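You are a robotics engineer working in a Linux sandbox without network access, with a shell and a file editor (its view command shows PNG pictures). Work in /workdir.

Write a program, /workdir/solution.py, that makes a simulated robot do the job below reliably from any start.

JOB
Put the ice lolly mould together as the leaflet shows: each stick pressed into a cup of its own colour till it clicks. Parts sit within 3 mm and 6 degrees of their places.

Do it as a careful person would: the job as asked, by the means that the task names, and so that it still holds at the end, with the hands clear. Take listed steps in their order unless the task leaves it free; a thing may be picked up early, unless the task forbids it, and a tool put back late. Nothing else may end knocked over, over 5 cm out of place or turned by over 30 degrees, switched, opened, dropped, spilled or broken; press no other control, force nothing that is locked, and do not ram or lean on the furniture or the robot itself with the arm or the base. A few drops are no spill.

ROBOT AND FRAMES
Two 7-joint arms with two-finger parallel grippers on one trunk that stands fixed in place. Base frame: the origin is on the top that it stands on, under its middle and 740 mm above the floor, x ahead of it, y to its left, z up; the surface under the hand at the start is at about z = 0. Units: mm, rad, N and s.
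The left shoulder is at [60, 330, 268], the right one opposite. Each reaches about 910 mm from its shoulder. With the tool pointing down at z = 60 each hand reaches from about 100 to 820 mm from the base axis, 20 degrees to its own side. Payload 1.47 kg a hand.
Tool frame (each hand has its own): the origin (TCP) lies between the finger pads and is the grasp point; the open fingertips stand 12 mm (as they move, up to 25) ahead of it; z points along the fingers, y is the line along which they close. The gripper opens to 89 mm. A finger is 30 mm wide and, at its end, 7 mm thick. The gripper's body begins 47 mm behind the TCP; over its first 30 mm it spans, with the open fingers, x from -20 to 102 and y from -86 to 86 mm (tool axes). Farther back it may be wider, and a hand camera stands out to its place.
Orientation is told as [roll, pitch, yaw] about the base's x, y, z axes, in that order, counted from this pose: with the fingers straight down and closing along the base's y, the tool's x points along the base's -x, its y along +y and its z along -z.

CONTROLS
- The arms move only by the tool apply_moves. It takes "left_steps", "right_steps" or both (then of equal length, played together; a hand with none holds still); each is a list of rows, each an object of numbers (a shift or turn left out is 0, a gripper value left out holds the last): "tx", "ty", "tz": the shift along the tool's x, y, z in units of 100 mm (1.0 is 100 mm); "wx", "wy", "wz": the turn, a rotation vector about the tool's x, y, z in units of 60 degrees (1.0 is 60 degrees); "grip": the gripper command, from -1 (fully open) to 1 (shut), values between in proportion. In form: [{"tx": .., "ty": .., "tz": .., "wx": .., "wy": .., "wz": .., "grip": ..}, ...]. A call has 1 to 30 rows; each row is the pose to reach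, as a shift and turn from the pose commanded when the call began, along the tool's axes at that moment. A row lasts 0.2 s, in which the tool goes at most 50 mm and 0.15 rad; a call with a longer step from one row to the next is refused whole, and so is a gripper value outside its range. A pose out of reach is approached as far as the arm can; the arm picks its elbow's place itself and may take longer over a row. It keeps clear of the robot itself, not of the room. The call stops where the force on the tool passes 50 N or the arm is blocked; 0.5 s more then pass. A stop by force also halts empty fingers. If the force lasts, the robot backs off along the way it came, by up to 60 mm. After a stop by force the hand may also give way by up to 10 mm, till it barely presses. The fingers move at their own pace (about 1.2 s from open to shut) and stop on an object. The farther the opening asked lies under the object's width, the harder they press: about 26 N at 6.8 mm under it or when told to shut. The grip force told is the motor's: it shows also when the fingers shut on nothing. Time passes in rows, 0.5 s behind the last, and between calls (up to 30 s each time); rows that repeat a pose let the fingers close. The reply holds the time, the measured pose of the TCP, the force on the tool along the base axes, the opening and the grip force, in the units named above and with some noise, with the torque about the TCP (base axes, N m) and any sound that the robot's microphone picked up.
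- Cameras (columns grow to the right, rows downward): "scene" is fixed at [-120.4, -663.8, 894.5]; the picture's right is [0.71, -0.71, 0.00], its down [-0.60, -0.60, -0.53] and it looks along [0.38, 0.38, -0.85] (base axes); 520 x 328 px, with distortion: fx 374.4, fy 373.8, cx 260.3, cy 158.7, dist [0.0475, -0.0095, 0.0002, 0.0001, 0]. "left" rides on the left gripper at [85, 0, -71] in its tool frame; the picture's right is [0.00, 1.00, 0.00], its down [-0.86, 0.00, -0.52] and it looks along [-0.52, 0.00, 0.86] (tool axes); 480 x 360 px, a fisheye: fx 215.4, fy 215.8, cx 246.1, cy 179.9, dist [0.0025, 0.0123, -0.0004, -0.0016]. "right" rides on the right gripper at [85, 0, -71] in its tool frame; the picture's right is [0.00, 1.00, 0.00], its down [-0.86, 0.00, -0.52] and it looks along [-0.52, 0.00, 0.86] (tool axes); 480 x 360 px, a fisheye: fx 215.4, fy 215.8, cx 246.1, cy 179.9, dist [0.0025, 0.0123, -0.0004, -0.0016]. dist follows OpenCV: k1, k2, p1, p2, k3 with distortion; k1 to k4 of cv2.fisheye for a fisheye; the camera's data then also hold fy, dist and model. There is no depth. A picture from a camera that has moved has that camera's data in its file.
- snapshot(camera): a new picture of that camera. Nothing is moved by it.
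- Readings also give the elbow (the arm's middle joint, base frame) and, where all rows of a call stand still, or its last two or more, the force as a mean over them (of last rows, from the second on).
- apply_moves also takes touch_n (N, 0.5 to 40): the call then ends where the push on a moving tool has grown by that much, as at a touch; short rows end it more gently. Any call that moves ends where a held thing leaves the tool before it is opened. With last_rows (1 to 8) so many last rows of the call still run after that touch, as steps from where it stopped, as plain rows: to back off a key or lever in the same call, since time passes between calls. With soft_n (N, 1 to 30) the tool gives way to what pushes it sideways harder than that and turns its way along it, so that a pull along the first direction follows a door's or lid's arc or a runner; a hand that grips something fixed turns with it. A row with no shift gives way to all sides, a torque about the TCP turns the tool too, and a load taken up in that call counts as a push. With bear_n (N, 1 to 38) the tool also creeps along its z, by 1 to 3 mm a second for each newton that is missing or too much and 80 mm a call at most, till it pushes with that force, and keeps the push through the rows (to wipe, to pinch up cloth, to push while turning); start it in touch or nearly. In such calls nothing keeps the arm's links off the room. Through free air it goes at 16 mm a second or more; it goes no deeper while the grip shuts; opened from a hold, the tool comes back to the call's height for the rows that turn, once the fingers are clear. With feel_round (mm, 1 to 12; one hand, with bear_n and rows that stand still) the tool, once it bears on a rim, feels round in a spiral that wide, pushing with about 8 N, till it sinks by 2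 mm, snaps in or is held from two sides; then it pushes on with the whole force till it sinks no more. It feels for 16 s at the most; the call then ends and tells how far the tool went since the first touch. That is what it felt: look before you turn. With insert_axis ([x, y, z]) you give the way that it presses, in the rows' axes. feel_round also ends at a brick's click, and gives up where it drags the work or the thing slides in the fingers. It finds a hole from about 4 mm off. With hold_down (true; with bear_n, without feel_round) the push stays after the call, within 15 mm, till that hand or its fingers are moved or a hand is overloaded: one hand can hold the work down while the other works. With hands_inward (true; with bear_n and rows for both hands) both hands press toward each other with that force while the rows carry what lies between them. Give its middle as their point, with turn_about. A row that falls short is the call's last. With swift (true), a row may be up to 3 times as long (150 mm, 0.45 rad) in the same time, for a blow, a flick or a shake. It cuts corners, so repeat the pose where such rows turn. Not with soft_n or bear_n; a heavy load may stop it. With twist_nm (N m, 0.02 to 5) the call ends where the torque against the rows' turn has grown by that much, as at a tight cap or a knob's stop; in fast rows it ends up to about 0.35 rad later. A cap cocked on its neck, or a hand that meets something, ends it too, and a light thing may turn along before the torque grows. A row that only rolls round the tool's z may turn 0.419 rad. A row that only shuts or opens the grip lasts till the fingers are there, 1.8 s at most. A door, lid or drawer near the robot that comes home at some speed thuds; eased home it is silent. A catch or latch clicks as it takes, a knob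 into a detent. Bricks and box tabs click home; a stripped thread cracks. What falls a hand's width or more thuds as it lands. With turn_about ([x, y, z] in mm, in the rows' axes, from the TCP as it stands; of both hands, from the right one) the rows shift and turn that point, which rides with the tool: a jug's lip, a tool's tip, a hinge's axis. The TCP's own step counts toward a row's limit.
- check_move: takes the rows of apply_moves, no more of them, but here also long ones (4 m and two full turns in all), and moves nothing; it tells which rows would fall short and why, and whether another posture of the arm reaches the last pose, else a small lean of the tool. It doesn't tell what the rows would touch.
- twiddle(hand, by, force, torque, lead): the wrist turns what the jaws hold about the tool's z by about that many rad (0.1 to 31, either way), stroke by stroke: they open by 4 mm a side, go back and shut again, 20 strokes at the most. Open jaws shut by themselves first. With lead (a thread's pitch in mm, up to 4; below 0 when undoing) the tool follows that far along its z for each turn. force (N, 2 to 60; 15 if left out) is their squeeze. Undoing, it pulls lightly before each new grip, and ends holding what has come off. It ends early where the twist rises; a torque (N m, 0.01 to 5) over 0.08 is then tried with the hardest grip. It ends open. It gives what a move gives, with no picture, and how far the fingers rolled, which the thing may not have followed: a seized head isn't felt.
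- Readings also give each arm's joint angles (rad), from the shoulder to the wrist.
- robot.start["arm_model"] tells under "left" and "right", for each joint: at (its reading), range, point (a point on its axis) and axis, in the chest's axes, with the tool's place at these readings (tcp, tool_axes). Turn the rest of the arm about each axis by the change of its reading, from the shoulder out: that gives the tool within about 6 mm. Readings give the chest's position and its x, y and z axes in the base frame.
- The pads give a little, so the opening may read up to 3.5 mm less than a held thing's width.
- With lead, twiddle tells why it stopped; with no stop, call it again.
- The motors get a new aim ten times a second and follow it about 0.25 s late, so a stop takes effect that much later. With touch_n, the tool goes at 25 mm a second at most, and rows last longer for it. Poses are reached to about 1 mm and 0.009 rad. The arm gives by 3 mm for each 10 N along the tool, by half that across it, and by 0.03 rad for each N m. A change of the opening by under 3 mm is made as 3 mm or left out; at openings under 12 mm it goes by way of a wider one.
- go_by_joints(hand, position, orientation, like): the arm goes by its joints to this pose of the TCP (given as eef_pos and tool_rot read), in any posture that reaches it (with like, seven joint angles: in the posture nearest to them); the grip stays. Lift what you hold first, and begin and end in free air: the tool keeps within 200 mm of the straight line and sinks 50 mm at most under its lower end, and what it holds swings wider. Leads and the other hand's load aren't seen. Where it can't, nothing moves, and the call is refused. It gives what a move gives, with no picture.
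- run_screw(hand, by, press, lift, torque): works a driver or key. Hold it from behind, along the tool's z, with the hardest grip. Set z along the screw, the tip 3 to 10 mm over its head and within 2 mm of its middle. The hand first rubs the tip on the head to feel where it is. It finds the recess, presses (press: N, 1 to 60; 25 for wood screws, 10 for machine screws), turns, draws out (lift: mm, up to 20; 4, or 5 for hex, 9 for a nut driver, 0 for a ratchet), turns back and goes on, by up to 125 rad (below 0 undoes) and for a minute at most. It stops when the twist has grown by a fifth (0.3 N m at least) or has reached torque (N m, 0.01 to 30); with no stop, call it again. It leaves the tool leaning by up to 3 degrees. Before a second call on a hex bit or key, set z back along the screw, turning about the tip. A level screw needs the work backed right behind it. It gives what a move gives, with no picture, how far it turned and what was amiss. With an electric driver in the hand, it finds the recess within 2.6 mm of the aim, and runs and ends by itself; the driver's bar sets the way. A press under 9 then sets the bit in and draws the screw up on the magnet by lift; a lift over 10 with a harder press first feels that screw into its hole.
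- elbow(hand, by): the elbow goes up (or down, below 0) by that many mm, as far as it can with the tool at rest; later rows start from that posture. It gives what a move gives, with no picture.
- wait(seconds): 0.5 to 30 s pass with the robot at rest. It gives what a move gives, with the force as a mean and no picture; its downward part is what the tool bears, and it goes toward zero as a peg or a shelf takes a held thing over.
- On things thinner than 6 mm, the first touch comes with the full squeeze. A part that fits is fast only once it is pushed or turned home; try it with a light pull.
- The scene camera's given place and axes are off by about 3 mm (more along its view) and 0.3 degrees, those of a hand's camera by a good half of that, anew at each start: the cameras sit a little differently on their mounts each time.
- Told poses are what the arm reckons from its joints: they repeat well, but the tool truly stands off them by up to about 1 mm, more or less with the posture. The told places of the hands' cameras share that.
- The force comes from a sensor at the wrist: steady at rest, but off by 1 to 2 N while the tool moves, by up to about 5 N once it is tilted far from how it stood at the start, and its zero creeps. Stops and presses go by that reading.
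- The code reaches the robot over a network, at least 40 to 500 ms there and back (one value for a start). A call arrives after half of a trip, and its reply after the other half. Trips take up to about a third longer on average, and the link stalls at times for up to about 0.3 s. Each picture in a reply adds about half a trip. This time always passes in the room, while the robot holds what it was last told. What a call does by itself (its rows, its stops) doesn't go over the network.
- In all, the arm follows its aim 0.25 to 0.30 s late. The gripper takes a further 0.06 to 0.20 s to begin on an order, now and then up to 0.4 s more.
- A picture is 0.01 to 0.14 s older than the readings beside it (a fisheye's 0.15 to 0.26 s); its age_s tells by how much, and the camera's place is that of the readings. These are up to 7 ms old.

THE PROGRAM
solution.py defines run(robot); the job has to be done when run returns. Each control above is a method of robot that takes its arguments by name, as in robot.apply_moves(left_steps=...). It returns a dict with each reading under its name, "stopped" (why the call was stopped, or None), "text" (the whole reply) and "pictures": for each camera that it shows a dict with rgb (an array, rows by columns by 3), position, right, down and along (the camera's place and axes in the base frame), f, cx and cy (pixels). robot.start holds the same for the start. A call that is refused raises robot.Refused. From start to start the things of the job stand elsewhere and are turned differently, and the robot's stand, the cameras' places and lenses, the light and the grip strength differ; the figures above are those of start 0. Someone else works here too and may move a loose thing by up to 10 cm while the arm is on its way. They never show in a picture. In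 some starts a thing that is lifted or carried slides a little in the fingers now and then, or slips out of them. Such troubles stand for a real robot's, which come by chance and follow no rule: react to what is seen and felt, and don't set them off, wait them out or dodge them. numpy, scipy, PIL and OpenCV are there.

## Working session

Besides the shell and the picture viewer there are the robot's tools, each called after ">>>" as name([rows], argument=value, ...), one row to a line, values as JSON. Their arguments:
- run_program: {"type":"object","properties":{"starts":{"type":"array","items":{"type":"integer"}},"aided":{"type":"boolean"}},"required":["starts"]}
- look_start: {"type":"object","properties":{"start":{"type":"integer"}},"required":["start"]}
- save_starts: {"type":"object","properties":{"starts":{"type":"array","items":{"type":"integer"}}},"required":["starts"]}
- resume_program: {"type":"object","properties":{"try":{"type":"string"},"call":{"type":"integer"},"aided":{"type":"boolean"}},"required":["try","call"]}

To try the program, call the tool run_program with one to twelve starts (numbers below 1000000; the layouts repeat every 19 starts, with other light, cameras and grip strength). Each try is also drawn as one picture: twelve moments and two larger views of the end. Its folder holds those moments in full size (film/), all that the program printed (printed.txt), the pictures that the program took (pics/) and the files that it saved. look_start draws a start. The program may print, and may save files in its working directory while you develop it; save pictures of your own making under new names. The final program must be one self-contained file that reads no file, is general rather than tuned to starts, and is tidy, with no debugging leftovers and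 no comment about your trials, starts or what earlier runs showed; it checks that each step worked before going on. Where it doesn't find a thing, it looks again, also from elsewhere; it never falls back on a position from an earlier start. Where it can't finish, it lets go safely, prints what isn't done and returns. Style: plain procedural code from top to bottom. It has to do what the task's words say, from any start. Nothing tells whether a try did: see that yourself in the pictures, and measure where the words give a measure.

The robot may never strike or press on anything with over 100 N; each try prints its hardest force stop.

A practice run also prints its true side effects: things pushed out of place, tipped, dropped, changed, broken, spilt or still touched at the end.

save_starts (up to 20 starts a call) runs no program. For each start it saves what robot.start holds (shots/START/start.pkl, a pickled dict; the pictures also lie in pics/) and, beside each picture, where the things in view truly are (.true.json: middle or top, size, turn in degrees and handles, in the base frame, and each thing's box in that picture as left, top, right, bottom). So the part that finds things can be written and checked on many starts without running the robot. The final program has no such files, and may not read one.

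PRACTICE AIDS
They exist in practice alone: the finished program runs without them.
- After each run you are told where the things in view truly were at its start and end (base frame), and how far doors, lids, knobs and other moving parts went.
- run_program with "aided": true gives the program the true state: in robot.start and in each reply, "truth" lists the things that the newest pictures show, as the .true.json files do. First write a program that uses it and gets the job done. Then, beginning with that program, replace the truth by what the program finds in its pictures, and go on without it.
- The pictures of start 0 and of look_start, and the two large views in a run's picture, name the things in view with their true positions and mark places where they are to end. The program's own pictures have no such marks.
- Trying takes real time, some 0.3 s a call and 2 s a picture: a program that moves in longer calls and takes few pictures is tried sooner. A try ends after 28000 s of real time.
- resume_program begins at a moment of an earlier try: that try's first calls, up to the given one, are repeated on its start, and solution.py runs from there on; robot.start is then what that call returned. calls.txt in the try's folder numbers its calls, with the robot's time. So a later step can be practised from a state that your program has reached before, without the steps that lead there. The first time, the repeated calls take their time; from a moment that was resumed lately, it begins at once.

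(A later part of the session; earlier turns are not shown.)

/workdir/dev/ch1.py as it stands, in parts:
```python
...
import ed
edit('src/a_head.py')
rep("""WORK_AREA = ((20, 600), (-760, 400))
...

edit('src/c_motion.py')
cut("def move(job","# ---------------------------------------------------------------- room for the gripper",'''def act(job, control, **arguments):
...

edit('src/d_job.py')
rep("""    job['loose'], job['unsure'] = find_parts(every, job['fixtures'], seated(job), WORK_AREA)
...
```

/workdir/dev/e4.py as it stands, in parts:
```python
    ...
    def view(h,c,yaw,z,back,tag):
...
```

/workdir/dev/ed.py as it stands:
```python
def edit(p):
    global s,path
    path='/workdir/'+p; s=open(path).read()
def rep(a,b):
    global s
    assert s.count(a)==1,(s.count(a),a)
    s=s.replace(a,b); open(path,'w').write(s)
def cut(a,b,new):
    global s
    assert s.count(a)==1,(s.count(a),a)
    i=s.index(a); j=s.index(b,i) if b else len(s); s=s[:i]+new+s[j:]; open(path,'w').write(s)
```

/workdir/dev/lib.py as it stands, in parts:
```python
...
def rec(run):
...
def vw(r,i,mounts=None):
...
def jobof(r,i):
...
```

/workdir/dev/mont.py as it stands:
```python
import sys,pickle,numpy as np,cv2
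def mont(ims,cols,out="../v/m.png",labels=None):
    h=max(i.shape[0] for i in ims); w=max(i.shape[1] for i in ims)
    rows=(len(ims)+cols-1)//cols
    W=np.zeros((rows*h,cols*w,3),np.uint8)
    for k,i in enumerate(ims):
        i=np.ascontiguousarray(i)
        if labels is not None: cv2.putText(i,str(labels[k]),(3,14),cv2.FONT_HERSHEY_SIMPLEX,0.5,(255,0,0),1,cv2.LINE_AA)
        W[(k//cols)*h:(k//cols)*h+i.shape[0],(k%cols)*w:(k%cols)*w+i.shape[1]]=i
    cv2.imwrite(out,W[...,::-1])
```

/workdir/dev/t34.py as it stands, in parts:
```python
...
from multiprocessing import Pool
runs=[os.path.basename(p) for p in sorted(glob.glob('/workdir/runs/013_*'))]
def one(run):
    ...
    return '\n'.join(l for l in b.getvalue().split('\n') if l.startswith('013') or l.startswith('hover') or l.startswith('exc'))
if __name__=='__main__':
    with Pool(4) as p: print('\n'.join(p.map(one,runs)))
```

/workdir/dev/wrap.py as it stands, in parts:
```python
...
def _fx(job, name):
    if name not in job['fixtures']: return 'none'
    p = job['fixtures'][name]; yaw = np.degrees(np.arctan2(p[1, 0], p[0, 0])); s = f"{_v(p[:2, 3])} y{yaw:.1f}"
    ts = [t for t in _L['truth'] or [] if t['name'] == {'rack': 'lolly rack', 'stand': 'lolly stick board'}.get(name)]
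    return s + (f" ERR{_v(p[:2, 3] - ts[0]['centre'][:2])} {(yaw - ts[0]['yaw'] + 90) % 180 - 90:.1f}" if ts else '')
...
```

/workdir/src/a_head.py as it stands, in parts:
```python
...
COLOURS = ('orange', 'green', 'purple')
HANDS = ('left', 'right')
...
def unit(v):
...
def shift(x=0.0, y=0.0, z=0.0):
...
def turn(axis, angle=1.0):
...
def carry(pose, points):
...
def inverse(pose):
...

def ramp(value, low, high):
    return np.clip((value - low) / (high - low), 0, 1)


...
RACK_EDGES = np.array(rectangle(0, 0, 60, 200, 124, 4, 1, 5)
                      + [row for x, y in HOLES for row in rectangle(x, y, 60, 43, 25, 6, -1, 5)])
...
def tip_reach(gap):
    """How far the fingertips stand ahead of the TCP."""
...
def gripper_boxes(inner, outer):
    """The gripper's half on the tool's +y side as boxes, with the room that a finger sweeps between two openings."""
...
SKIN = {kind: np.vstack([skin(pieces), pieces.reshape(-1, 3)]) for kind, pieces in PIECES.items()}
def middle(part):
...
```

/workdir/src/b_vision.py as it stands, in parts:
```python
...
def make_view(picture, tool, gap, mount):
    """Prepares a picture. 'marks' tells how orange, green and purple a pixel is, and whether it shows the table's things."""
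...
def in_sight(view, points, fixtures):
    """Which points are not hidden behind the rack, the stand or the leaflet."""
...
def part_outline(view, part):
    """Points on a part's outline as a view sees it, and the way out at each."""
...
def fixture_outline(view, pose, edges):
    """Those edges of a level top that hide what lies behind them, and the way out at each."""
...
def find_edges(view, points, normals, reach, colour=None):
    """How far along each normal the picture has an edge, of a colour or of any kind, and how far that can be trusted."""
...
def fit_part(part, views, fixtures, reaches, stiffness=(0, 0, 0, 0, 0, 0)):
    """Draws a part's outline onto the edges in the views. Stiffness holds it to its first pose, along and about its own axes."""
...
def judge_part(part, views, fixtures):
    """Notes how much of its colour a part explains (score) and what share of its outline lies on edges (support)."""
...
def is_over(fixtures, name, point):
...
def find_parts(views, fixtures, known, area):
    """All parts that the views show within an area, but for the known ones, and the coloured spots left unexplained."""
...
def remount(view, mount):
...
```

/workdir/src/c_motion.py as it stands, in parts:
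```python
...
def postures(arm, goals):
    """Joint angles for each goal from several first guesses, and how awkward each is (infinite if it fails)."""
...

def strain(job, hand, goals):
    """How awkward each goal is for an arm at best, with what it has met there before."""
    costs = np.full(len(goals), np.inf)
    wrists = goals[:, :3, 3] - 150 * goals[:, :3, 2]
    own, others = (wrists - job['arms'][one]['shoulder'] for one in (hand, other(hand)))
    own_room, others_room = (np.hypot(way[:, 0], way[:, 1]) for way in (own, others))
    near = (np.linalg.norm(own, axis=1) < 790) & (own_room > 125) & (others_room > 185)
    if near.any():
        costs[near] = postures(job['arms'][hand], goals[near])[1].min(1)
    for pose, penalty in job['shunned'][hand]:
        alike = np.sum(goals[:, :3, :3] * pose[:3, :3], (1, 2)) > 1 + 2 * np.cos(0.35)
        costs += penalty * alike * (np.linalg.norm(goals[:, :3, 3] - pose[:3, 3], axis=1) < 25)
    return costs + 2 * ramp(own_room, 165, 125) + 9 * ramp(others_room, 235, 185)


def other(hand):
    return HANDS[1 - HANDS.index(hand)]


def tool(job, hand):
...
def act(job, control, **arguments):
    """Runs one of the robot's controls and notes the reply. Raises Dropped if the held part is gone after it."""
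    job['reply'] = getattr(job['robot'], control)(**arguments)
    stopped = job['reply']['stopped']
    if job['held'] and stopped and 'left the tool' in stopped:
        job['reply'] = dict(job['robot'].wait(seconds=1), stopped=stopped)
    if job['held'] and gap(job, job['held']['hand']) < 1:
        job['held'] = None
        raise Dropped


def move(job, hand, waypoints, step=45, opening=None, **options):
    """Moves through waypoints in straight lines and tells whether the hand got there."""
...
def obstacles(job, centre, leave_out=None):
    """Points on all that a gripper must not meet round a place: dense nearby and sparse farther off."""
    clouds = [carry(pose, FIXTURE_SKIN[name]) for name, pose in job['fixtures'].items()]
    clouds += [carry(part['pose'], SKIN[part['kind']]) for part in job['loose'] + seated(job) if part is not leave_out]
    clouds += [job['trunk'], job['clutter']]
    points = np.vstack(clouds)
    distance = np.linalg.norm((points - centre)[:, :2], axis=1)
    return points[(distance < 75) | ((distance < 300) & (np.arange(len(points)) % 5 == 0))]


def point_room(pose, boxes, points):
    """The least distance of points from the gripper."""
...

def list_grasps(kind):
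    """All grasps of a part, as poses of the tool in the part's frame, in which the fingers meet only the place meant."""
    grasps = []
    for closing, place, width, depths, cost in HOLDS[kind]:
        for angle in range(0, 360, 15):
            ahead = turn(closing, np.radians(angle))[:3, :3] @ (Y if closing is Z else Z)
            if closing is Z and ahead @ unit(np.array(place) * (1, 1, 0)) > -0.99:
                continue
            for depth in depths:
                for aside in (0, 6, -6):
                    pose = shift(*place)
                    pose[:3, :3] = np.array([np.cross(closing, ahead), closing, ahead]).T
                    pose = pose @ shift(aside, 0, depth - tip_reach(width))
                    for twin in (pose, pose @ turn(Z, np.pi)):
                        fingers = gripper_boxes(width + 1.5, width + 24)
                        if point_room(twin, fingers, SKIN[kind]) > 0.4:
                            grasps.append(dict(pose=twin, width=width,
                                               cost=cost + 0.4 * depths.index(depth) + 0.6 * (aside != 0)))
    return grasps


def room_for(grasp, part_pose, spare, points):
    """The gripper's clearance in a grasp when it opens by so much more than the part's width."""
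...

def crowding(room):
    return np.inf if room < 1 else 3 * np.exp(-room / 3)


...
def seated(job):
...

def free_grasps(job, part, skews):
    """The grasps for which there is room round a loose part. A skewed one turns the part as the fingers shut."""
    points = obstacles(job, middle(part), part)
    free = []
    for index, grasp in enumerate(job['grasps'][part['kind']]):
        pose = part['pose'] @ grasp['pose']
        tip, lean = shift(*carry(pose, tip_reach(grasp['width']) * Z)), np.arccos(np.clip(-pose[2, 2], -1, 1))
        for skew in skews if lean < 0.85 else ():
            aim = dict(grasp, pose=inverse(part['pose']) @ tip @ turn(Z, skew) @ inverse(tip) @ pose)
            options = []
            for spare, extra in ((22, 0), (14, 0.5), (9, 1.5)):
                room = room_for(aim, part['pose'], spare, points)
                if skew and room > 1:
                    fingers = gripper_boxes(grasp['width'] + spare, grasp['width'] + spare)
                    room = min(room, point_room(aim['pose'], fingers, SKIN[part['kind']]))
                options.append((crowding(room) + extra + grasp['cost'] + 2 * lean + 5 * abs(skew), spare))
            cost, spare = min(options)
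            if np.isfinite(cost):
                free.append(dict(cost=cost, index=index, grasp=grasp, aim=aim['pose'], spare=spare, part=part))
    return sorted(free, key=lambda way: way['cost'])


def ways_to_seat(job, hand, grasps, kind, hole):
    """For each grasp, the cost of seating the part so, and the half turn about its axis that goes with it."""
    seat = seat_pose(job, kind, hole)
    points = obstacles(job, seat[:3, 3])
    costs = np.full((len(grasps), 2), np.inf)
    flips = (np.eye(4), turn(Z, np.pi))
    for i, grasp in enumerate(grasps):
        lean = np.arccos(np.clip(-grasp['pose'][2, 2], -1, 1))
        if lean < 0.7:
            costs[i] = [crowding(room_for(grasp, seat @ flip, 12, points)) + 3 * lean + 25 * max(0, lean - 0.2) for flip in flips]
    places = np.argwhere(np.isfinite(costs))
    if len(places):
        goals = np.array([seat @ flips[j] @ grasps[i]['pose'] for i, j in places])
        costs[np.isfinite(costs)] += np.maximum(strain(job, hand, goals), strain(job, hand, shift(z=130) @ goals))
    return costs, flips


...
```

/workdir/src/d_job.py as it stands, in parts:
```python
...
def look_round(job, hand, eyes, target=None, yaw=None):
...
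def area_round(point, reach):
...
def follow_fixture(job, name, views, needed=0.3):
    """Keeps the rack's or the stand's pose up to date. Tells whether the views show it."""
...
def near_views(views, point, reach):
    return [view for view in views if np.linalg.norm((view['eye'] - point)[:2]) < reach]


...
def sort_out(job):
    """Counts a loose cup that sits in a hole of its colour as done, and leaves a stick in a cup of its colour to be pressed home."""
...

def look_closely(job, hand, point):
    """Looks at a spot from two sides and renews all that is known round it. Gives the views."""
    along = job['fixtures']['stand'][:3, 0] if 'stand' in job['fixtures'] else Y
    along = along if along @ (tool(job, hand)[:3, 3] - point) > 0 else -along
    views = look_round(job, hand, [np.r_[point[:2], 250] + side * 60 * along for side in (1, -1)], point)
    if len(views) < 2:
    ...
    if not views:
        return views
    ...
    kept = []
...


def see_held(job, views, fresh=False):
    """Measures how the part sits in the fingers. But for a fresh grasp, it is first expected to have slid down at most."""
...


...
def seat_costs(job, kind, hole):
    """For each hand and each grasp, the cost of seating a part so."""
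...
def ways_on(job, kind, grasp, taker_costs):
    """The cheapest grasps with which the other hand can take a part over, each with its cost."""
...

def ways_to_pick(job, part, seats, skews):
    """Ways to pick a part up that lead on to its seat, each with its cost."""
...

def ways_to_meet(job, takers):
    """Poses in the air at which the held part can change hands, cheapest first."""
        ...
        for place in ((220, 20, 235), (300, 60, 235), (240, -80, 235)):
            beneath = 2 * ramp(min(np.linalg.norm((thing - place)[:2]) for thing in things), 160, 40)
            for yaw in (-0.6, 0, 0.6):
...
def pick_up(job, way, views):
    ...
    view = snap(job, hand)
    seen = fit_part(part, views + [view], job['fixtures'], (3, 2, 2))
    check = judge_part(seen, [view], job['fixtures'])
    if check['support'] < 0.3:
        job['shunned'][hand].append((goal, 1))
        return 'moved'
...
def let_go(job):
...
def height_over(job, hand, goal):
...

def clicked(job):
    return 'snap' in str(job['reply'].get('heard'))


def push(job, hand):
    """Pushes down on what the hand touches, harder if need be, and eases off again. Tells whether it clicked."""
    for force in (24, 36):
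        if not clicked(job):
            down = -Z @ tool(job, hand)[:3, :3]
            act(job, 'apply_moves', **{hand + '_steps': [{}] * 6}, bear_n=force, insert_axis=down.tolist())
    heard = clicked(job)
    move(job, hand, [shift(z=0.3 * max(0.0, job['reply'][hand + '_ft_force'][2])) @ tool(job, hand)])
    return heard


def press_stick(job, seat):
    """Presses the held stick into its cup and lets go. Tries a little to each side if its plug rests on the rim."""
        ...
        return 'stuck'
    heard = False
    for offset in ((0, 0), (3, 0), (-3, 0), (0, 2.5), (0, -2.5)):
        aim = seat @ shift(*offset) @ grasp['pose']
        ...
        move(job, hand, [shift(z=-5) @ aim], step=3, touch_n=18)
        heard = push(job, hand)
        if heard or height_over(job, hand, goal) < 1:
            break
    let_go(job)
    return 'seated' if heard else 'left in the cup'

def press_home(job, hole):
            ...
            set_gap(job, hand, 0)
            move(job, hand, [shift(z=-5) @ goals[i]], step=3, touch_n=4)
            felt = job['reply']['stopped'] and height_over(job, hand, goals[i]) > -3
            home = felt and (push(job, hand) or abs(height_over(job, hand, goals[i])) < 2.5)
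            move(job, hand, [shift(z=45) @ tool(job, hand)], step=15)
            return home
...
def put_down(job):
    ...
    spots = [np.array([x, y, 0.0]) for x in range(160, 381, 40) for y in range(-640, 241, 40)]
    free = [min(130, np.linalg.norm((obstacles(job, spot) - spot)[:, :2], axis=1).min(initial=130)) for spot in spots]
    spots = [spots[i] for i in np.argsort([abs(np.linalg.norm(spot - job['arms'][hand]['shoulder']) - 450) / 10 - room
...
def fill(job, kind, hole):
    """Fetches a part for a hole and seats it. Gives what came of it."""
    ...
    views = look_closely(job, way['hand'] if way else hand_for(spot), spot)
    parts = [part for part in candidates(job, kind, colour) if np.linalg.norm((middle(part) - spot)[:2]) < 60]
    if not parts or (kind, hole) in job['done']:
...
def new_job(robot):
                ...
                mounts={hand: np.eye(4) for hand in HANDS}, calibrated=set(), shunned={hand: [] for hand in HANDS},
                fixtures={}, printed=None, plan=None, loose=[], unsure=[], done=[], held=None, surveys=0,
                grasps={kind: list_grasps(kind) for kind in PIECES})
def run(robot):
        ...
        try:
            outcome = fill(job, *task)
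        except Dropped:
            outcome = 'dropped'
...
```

View /workdir/v/m.png

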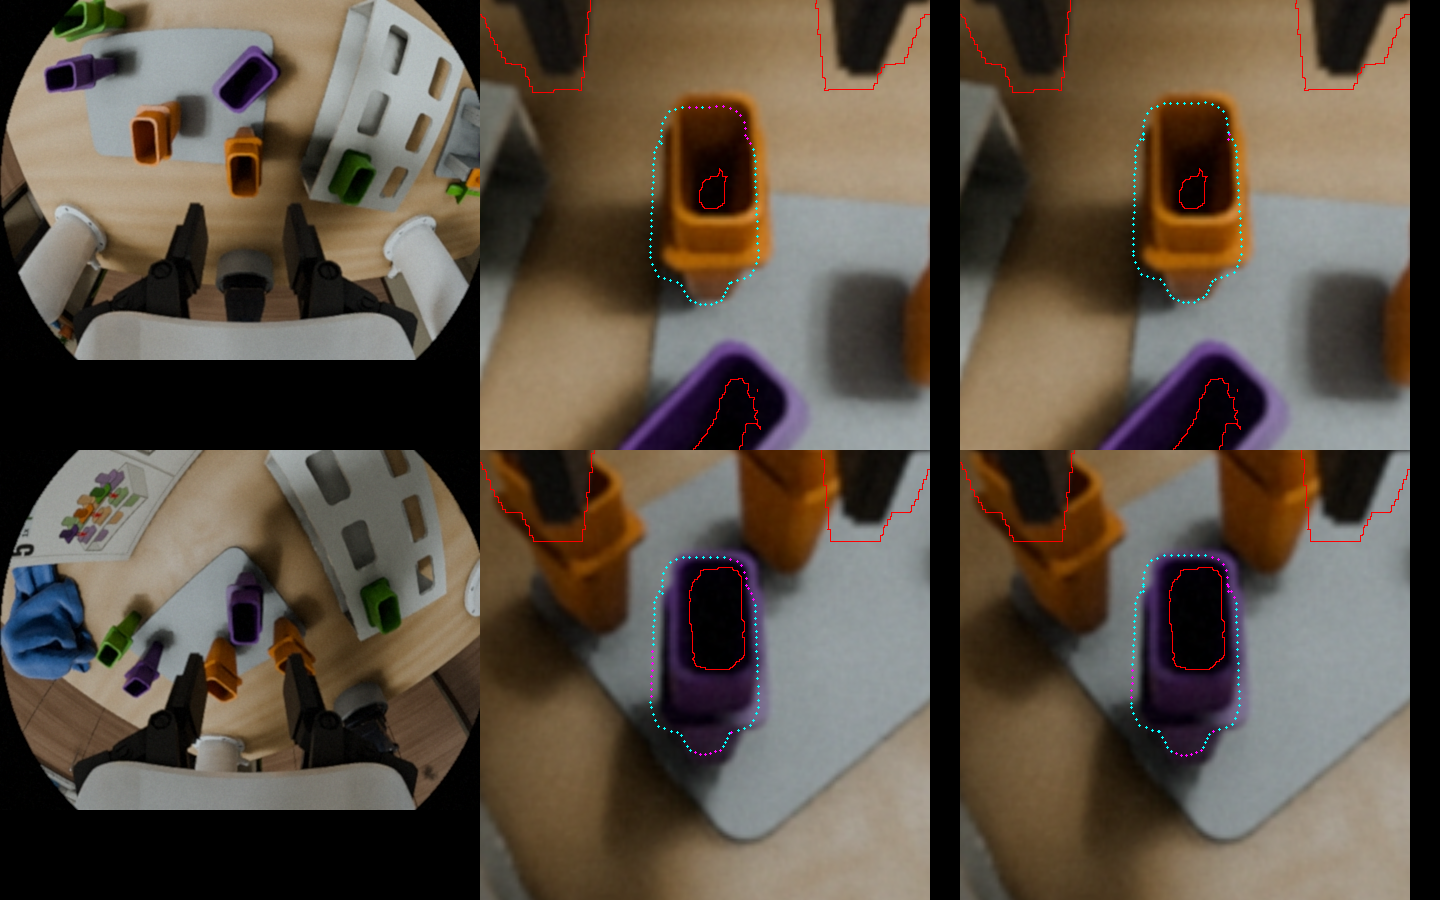

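```bash
cd /workdir/dev; cat > t36.py <<'E'
from lib import *
import os
from multiprocessing import Pool
def true_mount(r,hand):
    # rack, stand and upright parts at their true places, all views
    obs=[]
    for i,s in enumerate(r['snaps']):
        if s['hand']!=hand or s['gap']<20: continue
        v=make_view(s['pic'],s['tool'],s['gap'],np.eye(4)); items=[]; fix={}
        for t in s['truth']:
            if t['name']=='lolly rack': fix['rack']=shift(*t['centre'][:2])@turn(Z,np.radians(t['yaw']))
        for t in s['truth']:
            w=t['name'].split()
            if len(w)==3 and w[2] in('cup','stick') and t['tilt']==0 and t['centre'][2]<60 and np.linalg.norm((v['eye']-t['centre'])[:2])<170:
                items.append(dict(kind=w[2],colour=COLOURS.index(w[0]),pose=shift(*t['centre'][:2],8 if w[2]=='cup' else 12)@turn(Z,np.radians(t['yaw']))))
        if 'rack' in fix and np.linalg.norm((v['eye']-fix['rack'][:3,3])[:2])>150: fr=None
        else: fr=fix.get('rack')
        obs.append((v,items,fr,fix))
    m=np.zeros(6); doubt=np.array([3,3,3,.005,.005,.005])
    for reach in (5,4,3,2,2):
        M=np.diag(9/doubt**2); b=-9*m/doubt**2
        for v,items,fr,fix in obs[:25]:
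            v=remount(v,shift(*m[:3])@turn(m[3:]))
            O=[(*part_outline(v,p),p['colour']) for p in items if not is_over(fix,'rack',middle(p))]+([(*fixture_outline(v,fr,RACK_EDGES),None)] if fr is not None else [])
            for P,N,c in O:
                o,t=find_edges(v,P,N,reach,c); rays=P-v['eye']
                w=t/(1+(o/(.3*reach))**2)*np.minimum(1,(200/np.linalg.norm(rays,axis=1))**2)*(in_sight(v,P,fix) if c is not None else 1)
                rows=np.c_[-N@v['axes'],-np.cross(rays,N)@v['axes']]
                M+=(rows.T*w)@rows; b+=rows.T@(w*o)
        m+=np.linalg.solve(M,b)
    return m
def one(run):
    r=rec(run); out=''
    for h in HANDS:
        m=true_mount(r,h); c=r['states'][-1]['job']['mounts'][h]; c=np.r_[c[:3,3],Rotation.from_matrix(c[:3,:3]).as_rotvec()]
        e=c-m; f=lambda d:np.r_[e[0]+d*e[4],e[1]-d*e[3]].round(1)
        out+=f"{run:12s} {h:5s} true {m[:3].round(1)} {(m[3:]*1000).round(1)} cal {c[:3].round(1)} {(c[3:]*1000).round(1)} err@100 {f(100)} @220 {f(220)} dz {e[2]:.1f}\n"
    return out
if __name__=='__main__':
    np.set_printoptions(suppress=True)
    with Pool(2) as p: print(''.join(p.map(one,[os.path.basename(p) for p in sorted(glob.glob('/workdir/runs/013_*'))])))
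E
time python t36.py
```

```text
013_start0   left  true [ 1.1  0.9 -0.9] [-0.1 -2.3 -3. ] cal [ 0.1  1.  -0.3] [-0.3 -0.3 -0.3] err@100 [-0.8  0.2] @220 [-0.5  0.2] dz 0.5
013_start0   right true [ 1.6  0.5 -2.2] [0.1 0.8 1.4] cal [ 1.4  0.3 -1.7] [-0.1  0.9  0.3] err@100 [-0.1 -0.2] @220 [-0.1 -0.2] dz 0.5
013_start11  left  true [-0.1 -0.  -0.1] [-3.2  1.9 -2. ] cal [ 0.2 -0.2 -0.1] [ 0.4 -0.1  0.5] err@100 [ 0.1 -0.5] @220 [-0.1 -0.9] dz 0.0
013_start11  right true [ 0.7 -0.3 -2.3] [-3.7  0.3 -1.5] cal [ 0.3  0.2 -2.1] [-0.1 -0.  -0. ] err@100 [-0.5  0.1] @220 [-0.5 -0.3] dz 0.2
013_start12  left  true [-1.7  1.9 -0.2] [2.3 2.3 4.3] cal [-1.1  1.6  0.3] [-0.8 -1.  -0.6] err@100 [0.3 0. ] @220 [-0.1  0.4] dz 0.5
013_start12  right true [ 1.2  0.1 -1.2] [-5.6 -1.3  1. ] cal [ 0.7  1.3 -1. ] [-1.2  0.8  0.3] err@100 [-0.3  0.7] @220 [-0.1  0.2] dz 0.3
013_start13  left  true [-1.4  1.1 -2.7] [-0.8  2.4  1.5] cal [-0.6  1.1 -2.3] [-0.2 -0.6 -0.2] err@100 [ 0.6 -0.1] @220 [ 0.2 -0.1] dz 0.4
013_start13  right true [0.2 1.7 4.9] [0.7 0.3 1.7] cal [0.5 1.1 5. ] [-1.3  0.6  0.4] err@100 [ 0.4 -0.4] @220 [ 0.4 -0.1] dz 0.1
013_start15  left  true [-0.7 -2.7 -3.2] [-8.9 -0.8  4.7] cal [-0.6 -1.4 -2.4] [ 1.1 -0.4 -0. ] err@100 [0.1 0.3] @220 [ 0.2 -0.9] dz 0.8
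013_start15  right true [-0.8  1.7  4.9] [-2.5  3.7  0.1] cal [-0.4  1.7  5.1] [-2.6  0.   0.1] err@100 [0.1 0. ] @220 [-0.4  0. ] dz 0.2
013_start17  left  true [ 3.9  2.  -1.7] [ 1.4 -1.1 -1.1] cal [ 3.1  1.5 -1.6] [-0.5  1.8  0.2] err@100 [-0.5 -0.3] @220 [-0.1 -0.1] dz 0.1
013_start17  right true [-0.5 -1.8  1. ] [-1.4 -0.4  1.3] cal [-0.6 -1.4  1.1] [0.2 0.  0. ] err@100 [-0.1  0.3] @220 [-0.1  0.1] dz 0.1
013_start3   left  true [-1.5  0.4 -0.2] [ 3.2  2.  -0.4] cal [-1.3 -0.2 -0.1] [ 0.4 -0.8  0.2] err@100 [-0.1 -0.3] @220 [-0.4  0. ] dz 0.1
013_start3   right true [-0.1  0.6  0.9] [ 0.2  0.5 -2.6] cal [-0.4  0.4  1.3] [-1.1 -0.5 -0.2] err@100 [-0.4 -0.1] @220 [-0.5  0. ] dz 0.4
013_start4   left  true [-0.3  0.3 -5.8] [-1.3  1.7  1.8] cal [-1.3  0.7 -3.8] [ 0.6 -0.9 -0.7] err@100 [-1.3  0.2] @220 [-1.6 -0.1] dz 1.9
013_start4   right true [0.4 0.9 1.2] [2.3 1.9 2.7] cal [ 1.1 -0.2  2. ] [-0.4  0.7  0.1] err@100 [ 0.6 -0.8] @220 [ 0.5 -0.5] dz 0.8
013_start5   left  true [ 1.5 -0.5 -1.4] [-0.2  1.2  3.2] cal [ 1.6 -0.5 -1.4] [0.6 1.6 0.7] err@100 [ 0.2 -0.2] @220 [ 0.2 -0.3] dz -0.0
013_start5   right true [ 1.8 -0.2  0. ] [-1.7  1.3 -1.7] cal [1.5 0.1 0.1] [-0.6  1.2  0.4] err@100 [-0.3  0.2] @220 [-0.3  0.1] dz 0.0
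013_start6   left  true [ 0.3  1.1 -0.5] [4.8 1.6 3.6] cal [ 0.7 -0.1 -0.1] [0.6 0.6 0.1] err@100 [ 0.3 -0.8] @220 [ 0.2 -0.3] dz 0.4
013_start6   right true [2.3 0.5 1.1] [-1.7 -1.4  2.4] cal [1.7 0.8 1.5] [-0.5  1.6  0.8] err@100 [-0.3  0.2] @220 [0.1 0. ] dz 0.4
013_start7   left  true [-0.3  2.7 -1.9] [ 1.  -0.9 -1.3] cal [-0.6  2.  -2. ] [-1.4 -0.4  0.1] err@100 [-0.3 -0.5] @220 [-0.2 -0.2] dz -0.1
013_start7   right true [-0.  -0.2  0.8] [-1.2  5.2 -4. ] cal [0.6 0.  1.3] [-0.5  0.7  0.2] err@100 [0.2 0.1] @220 [-0.4  0.1] dz 0.6
013_start9   left  true [ 1.4 -0.6 -0.7] [-1.5 -3.6 -3.4] cal [-0.3 -0.2  0.2] [-0.5 -0.6 -0.5] err@100 [-1.5  0.3] @220 [-1.1  0.2] dz 0.9
013_start9   right true [1.2 1.5 3.2] [-1.6 -2.  -1.9] cal [0.4 1.8 3.4] [-1.9 -0.3  0. ] err@100 [-0.6  0.4] @220 [-0.4  0.4] dz 0.1

real	0m14.472s
user	0m25.371s
sys	0m1.671s
```

```bash
cd /workdir; cp -r src src_v3; cd dev; cat > t37.py <<'E'
from lib import *
import os,re
from multiprocessing import Pool
def one(run):
    r=rec(run); L=open(f'/workdir/runs/{run}/log.txt').read().split('\n'); out=[]
    for a,b in zip(L,L[1:]):
        m=re.search(r'look_closely -> (\w+) \[(.*?)\] views 2 P(\d+).* S(\d+)$',a)
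        if not m or 'pick_up' not in b: continue
        P,S=int(m[3]),int(m[4]); job=jobof(r,S); pt=np.array(eval(m[2]))
        if P+1>=len(r['snaps']): continue
        p=min(job['loose'],key=lambda p:np.linalg.norm(middle(p)-pt)); V=[vw(r,P-1),vw(r,P)]; v=vw(r,P+1); F=job['fixtures']
        if np.linalg.norm(r['snaps'][P+1]['tool'][:3,3]-middle(p))>130: continue
        ts=[t for t in r['snaps'][P+1]['truth'] if t['name']==f"{COLOURS[p['colour']]} lolly {p['kind']}"]
        if not ts: continue
        t=min(ts,key=lambda t:np.linalg.norm(middle(p)-t['centre']))
        fits=[p,fit_part(p,V+[v],F,(3,2,2)),fit_part(p,V+[v],F,(5,3,2))]
        fits+=[fit_part(fits[2],[v],F,(3,2),(s,)*6) for s in (20,5)]
        fits+=[fit_part(p,V+[v,v],F,(5,4,3,2))]
        row=[]
        for f in fits:
            e=middle(f)-t['centre']; tilt=np.degrees(np.arccos(np.clip(f['pose'][2,2],-1,1)))
            row.append([np.hypot(*e[:2]),e[2],abs(tilt-t['tilt']),judge_part(f,[v],F)['support']])
        out.append((p['kind']=='cup',row))
    return out
if __name__=='__main__':
    np.set_printoptions(suppress=True,precision=2)
    with Pool(2) as p: R=sum(p.map(one,[os.path.basename(p) for p in sorted(glob.glob('/workdir/runs/013_*'))]),[])
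    for k in (True,False):
        A=np.array([row for c,row in R if c==k]); print('cup' if k else 'stick',len(A))
        for i in range(A.shape[1]): print(i,'xy',np.percentile(A[:,i,0],(50,90,100)),'z',np.percentile(A[:,i,1],(0,10,50,90,100)),'tilt',np.percentile(A[:,i,2],(50,90,100)),'sup',np.percentile(A[:,i,3],(0,5,50)))
E
time python t37.py
```

```text
cup 79
0 xy [1.11 1.93 3.27] z [-5.93 -4.   -1.4   0.35  3.32] tilt [1.41 3.07 5.07] sup [0.17 0.37 0.72]
1 xy [0.94 1.82 2.78] z [-5.76 -3.23 -1.15  0.38  2.45] tilt [1.13 2.5  4.75] sup [0.25 0.45 0.77]
2 xy [0.88 1.71 2.63] z [-5.01 -3.15 -1.17  0.32  2.14] tilt [1.13 2.22 4.57] sup [0.28 0.46 0.77]
3 xy [0.77 1.86 2.52] z [-4.94 -3.09 -1.15  0.35  2.02] tilt [1.03 2.09 4.16] sup [0.41 0.49 0.83]
4 xy [0.81 1.82 2.28] z [-4.74 -2.98 -1.13  0.34  1.89] tilt [0.94 1.76 4.07] sup [0.44 0.59 0.85]
5 xy [0.8  1.81 2.43] z [-3.77 -2.37 -0.93  0.6   1.97] tilt [1.01 1.7  4.04] sup [0.48 0.6  0.84]
stick 76
0 xy [0.59 1.18 1.61] z [-2.41 -1.52 -0.48  0.62  1.52] tilt [0.72 1.46 2.96] sup [0.34 0.38 0.76]
1 xy [0.6  1.01 1.47] z [-2.25 -1.36 -0.35  0.56  1.74] tilt [0.73 1.46 2.27] sup [0.34 0.39 0.84]
2 xy [0.59 1.03 1.42] z [-2.29 -1.32 -0.33  0.59  1.83] tilt [0.71 1.51 2.8 ] sup [0.33 0.39 0.85]
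3 xy [0.58 0.96 1.41] z [-2.36 -1.36 -0.28  0.54  1.87] tilt [0.75 1.57 2.9 ] sup [0.36 0.4  0.87]
4 xy [0.62 1.03 1.52] z [-2.34 -1.42 -0.39  0.46  1.92] tilt [0.79 1.61 3.02] sup [0.35 0.41 0.88]
5 xy [0.58 0.95 1.43] z [-2.4  -1.43 -0.39  0.49  1.99] tilt [0.8  1.57 4.32] sup [0.36 0.4  0.86]
real	0m10.906s
user	0m20.036s
sys	0m0.280s
```

```bash
cd /workdir/dev; python - <<'E'
from ed import *
edit('src/d_job.py')
rep("""    seen = fit_part(part, views + [view], job['fixtures'], (3, 2, 2))
    check = judge_part(seen, [view], job['fixtures'])
    if check['support'] < 0.3:
""","""    seen = fit_part(part, views + [view, view], job['fixtures'], (5, 4, 3, 2))
    if judge_part(seen, [view], job['fixtures'])['support'] < 0.3:
""")
cut("def look_closely(job, hand, point):","def see_held(",'''def renew(job, views, point):
    """Renews all that is known round a point. Tells whether the views make plain what is there."""
    for name in ('rack', 'stand'):
        if name in job['fixtures'] and near_views(views, job['fixtures'][name][:3, 3], 170):
            follow_fixture(job, name, views)
    kept = []
    for part in job['loose']:
        distance = apart(middle(part), point)
        if distance > 150:
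            kept.append(part)
        elif distance > 30:
            again = judge_part(fit_part(part, views, job['fixtures'], (3, 2), (3,) * 6), views, job['fixtures'])
            if again['score'] > -150:
                kept.append(part if again['support'] < part['support'] else again)
    found, unsure = find_parts(views, job['fixtures'], seated(job) + kept, area_round(point, 140))
    job['loose'] = kept + found
    job['unsure'] = [(colour, spot) for colour, spot in job['unsure'] if apart(spot, point) > 50]
    sort_out(job)
    return any(apart(middle(part), point) < 35 for part in found) or all(apart(spot, point) > 35 for _, spot in unsure)


def look_closely(job, hand, point):
    """Looks at a spot from two sides, and from others if that leaves it unclear. Gives the last views."""
    along = job['fixtures']['stand'][:3, 0] if 'stand' in job['fixtures'] else Y
    along = along if along @ (tool(job, hand)[:3, 3] - point) > 0 else -along
    toward = unit((job['arms'][hand]['shoulder'] - point) * (1, 1, 0))
    for angle, reach in ((0, 60), (1.6, 55), (0.8, 90)):
        aside = carry(turn(Z, angle), reach * along)
        views = look_round(job, hand, [np.r_[point[:2], 250] + side * aside for side in (1, -1)], point)
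        if len(views) < 2:
            views += look_round(job, hand, [np.r_[point[:2], 290] + side * 70 * toward for side in (1, -1)], point)
        if not views or renew(job, views, point):
            break
    return views


''')
cut("def ways_to_pick(job, part, seats, skews):","def ways_to_meet(",'''def ways_to_pick(job, part, seats, tweaks):
    """Ways to pick a part up that lead on to its seat, each with its cost."""
    free = free_grasps(job, part, tweaks)[:90]
    ways = []
    for hand in HANDS if free else ():
        costs = [way['cost'] for way in free] + strain(job, hand, np.array([part['pose'] @ way['aim'] for way in free]))
        for rank, i in enumerate(np.argsort(costs)[:np.isfinite(costs).sum()]):
            onward = seats[hand][free[i]['index']]
            if onward > 6 and rank < 14:
                passes = ways_on(job, part['kind'], free[i]['grasp'], seats[other(hand)])
                onward = min(onward, 6 + passes[0][0] if passes else np.inf, 14 + seats[hand].min())
            if np.isfinite(onward):
                ways.append(dict(free[i], cost=costs[i] + onward, hand=hand))
    return ways


def best_way(job, parts, seats):
    """The cheapest way to pick one of some parts up, or None. Finer variants are searched while all ways are awkward."""
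    ways = []
    for tweaks in TWEAKS:
        if all(way['cost'] > 20 for way in ways):
            ways += [way for part in parts for way in ways_to_pick(job, part, seats, tweaks)]
    return min(ways, key=lambda way: way['cost'], default=None)


''')
rep("""def clicked(job):
    return 'snap' in str(job['reply'].get('heard'))


""","")
cut("def push(job, hand):","def press_stick(",'''def push(job, hand):
    """Pushes down on what the hand touches till it clicks, harder if need be, and eases off again."""
    for force in (24, 36):
        if not job['clicked']:
            down = -Z @ tool(job, hand)[:3, :3]
            act(job, 'apply_moves', **{hand + '_steps': [{}] * 6}, bear_n=force, insert_axis=down.tolist())
    move(job, hand, [shift(z=0.3 * max(0.0, job['reply'][hand + '_ft_force'][2])) @ tool(job, hand)])


''')
rep("""    heard = False
    for offset in""","""    job['clicked'] = False
    for offset in""")
rep("""        heard = push(job, hand)
        if heard or height_over(job, hand, goal) < 1:
            break
    let_go(job)
    return 'seated' if heard else 'left in the cup'""","""        push(job, hand)
        if job['clicked'] or height_over(job, hand, goal) < 1:
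            break
    let_go(job)
    return 'seated' if job['clicked'] else 'left in the cup'""")
rep("""            move(job, hand, [shift(z=-5) @ goals[i]], step=3, touch_n=4)
            felt = job['reply']['stopped'] and height_over(job, hand, goals[i]) > -3
            home = felt and (push(job, hand) or abs(height_over(job, hand, goals[i])) < 2.5)
""","""            job['clicked'] = False
            move(job, hand, [shift(z=-5) @ goals[i]], step=3, touch_n=4)
            felt = job['reply']['stopped'] and height_over(job, hand, goals[i]) > -3
            if felt:
                push(job, hand)
            home = felt and (job['clicked'] or abs(height_over(job, hand, goals[i])) < 2.5)
""")
rep("done=[], held=None, surveys=0,","done=[], held=None, clicked=False, surveys=0,")
rep("if np.linalg.norm((view['eye'] - point)[:2]) < reach]","if apart(view['eye'], point) < reach]")
rep("min(np.linalg.norm((thing - place)[:2]) for thing in things)","min(apart(thing, place) for thing in things)")
rep("if np.linalg.norm((middle(part) - spot)[:2]) < 60]","if apart(middle(part), spot) < 60]")
rep("np.linalg.norm((obstacles(job, spot) - spot)[:, :2], axis=1).min(initial=130)","apart(obstacles(job, spot), spot).min(initial=130)")
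rep("free = [min(130, apart(obstacles(job, spot), spot).min(initial=130)) for spot in spots]","free = [apart(obstacles(job, spot), spot).min(initial=130) for spot in spots]")
edit('src/a_head.py')
rep('''def ramp(value''','''def apart(a, b):
    """The level distance between points."""
    return np.linalg.norm((a - b)[..., :2], axis=-1)


def ramp(value''')
edit('src/c_motion.py')
rep("""    stopped = job['reply']['stopped']
""","""    job['clicked'] |= 'snap' in str(job['reply'].get('heard'))
    stopped = job['reply']['stopped']
""")
rep("distance = np.linalg.norm((points - centre)[:, :2], axis=1)","distance = apart(points, centre)")
cut("def strain(job, hand, goals):","def other(hand)",'''def strain(job, hand, goals):
    """How awkward each goal is for an arm at best, with what it has met there before."""
    costs = np.full(len(goals), np.inf)
    own, others = (job['arms'][one]['shoulder'] for one in (hand, other(hand)))
    wrists, cameras = (goals[:, :3] @ point for point in ((0, 0, -150, 1), (103, 0, -90, 1)))
    near = (np.linalg.norm(wrists - own, axis=1) < 790) & (apart(wrists, own) > 125) & (apart(wrists, others) > 185)
    if near.any():
        costs[near] = postures(job['arms'][hand], goals[near])[1].min(1)
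    for pose, penalty in job['shunned'][hand]:
        alike = np.sum(goals[:, :3, :3] * pose[:3, :3], (1, 2)) > 1 + 2 * np.cos(0.35)
        costs += penalty * alike * (np.linalg.norm(goals[:, :3, 3] - pose[:3, 3], axis=1) < 25)
    costs += 2 * ramp(apart(wrists, own), 165, 125) + 9 * ramp(apart(wrists, others), 235, 185)
    return costs + 12 * ramp(apart(cameras, own), 110, 80) + 12 * ramp(apart(cameras, others), 165, 130)


''')
rep('''def list_grasps(kind):''','''# Variants of a grasp, from plain to fine: a skew about the vertical, a tilt about the closing axis and a step aside.
TWEAKS = (
    [(0, 0, 0)],
    [(skew, 0, 0) for skew in (-0.45, -0.3, -0.15, 0.15, 0.3, 0.45)],
    [(skew, tilt, aside) for skew in (-0.2, 0, 0.2) for tilt, aside in ((0.13, 0), (0, 3), (0.13, 3))],
)


def list_grasps(kind):''')
cut("def free_grasps(job, part, skews):","def ways_to_seat(",'''def free_grasps(job, part, tweaks):
    """The grasps for which there is room round a loose part. A skewed one turns the part as the fingers shut."""
    points = obstacles(job, middle(part), part)
    free = []
    for index, plain in enumerate(job['grasps'][part['kind']]):
        lean = np.arccos(np.clip(-part['pose'][2] @ plain['pose'][:, 2], -1, 1))
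        for skew, tilt, aside in tweaks if lean < 0.85 else ():
            reach = tip_reach(plain['width'])
            grasp = dict(plain, pose=plain['pose'] @ shift(aside, 0, reach) @ turn(Y, tilt) @ shift(z=-reach))
            tip = shift(*carry(grasp['pose'], reach * Z))
            aim = dict(grasp, pose=tip @ turn(part['pose'][2, :3], skew) @ inverse(tip) @ grasp['pose'])
            options = []
            for spare, extra in ((22, 0), (14, 0.5), (9, 1.5)):
                room = room_for(aim, part['pose'], spare, points)
                if (skew or tilt or aside) and room > 1:
                    fingers = gripper_boxes(grasp['width'] + spare, grasp['width'] + spare)
                    room = min(room, point_room(aim['pose'], fingers, SKIN[part['kind']]))
                options.append((crowding(room) + extra, spare))
            cost, spare = min(options)
            cost += grasp['cost'] + 2 * lean + 5 * abs(skew) + 0.3 * aside
            if np.isfinite(cost):
                free.append(dict(cost=cost, index=index, grasp=grasp, aim=aim['pose'], spare=spare, part=part))
    return sorted(free, key=lambda way: way['cost'])


''')
E
cat > t38.py <<'E'
from lib import *
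np.set_printoptions(suppress=True,precision=2)
r=rec('013_start13'); job=jobof(r,56); p=job['loose'][0]
t=time.time()
seats=seat_costs(dict(job,loose=[]),'stick',5)
w=best_way(job,[p],seats); print(time.time()-t, w and (w['cost'],w['hand'],w['spare'],w['grasp']['width'],p['pose']@w['aim'],room_for(dict(w['grasp'],pose=w['aim']),p['pose'],w['spare'],obstacles(job,middle(p),p))))
E
python t38.py
```

```text
12.969473361968994 (np.float64(18.776813254954412), 'right', 9, 48, array([[  -0.  ,   -1.  ,   -0.02,  300.43],
       [  -1.  ,    0.  ,    0.03, -330.6 ],
       [  -0.03,    0.02,   -1.  ,   32.84],
       [   0.  ,    0.  ,    0.  ,    1.  ]]), np.float64(1.0353655621040154))
```

```bash
cd /workdir/dev; python - <<'E'
from ed import *
edit('src/c_motion.py')
rep('''def crowding(room):
    return np.inf if room < 1 else''','''def crowding(room, least=1):
    return np.inf if room < least else''')
rep("""                if (skew or tilt or aside) and room > 1:
                    fingers = gripper_boxes(grasp['width'] + spare, grasp['width'] + spare)
                    room = min(room, point_room(aim['pose'], fingers, SKIN[part['kind']]))
                options.append((crowding(room) + extra, spare))
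""","""                cost = crowding(room, job['least room']) + extra
                if (skew or tilt or aside) and np.isfinite(cost):
                    fingers = gripper_boxes(grasp['width'] + spare, grasp['width'] + spare)
                    cost = max(cost, crowding(point_room(aim['pose'], fingers, SKIN[part['kind']])) + extra)
                options.append((cost, spare))
""")
edit('src/d_job.py')
rep("""        try:
            outcome = fill(job, *task)""","""        job['least room'] = np.clip(2 - setbacks[task], -3, 1)
        try:
            outcome = fill(job, *task)""")
edit('src/d_job.py')
rep("job['least room'] =","job['least_room'] =")
rep("clicked=False, surveys=0,","clicked=False, least_room=1, surveys=0,")
edit('src/c_motion.py')
rep("job['least room']","job['least_room']")
E
python t38.py; cd ..; ./mk.sh
```

```text
13.055385828018188 (np.float64(18.776813254954412), 'right', 9, 48, array([[  -0.  ,   -1.  ,   -0.02,  300.43],
       [  -1.  ,    0.  ,    0.03, -330.6 ],
       [  -0.03,    0.02,   -1.  ,   32.84],
       [   0.  ,    0.  ,    0.  ,    1.  ]]), np.float64(1.0353655621040154))
1629 solution.py
```

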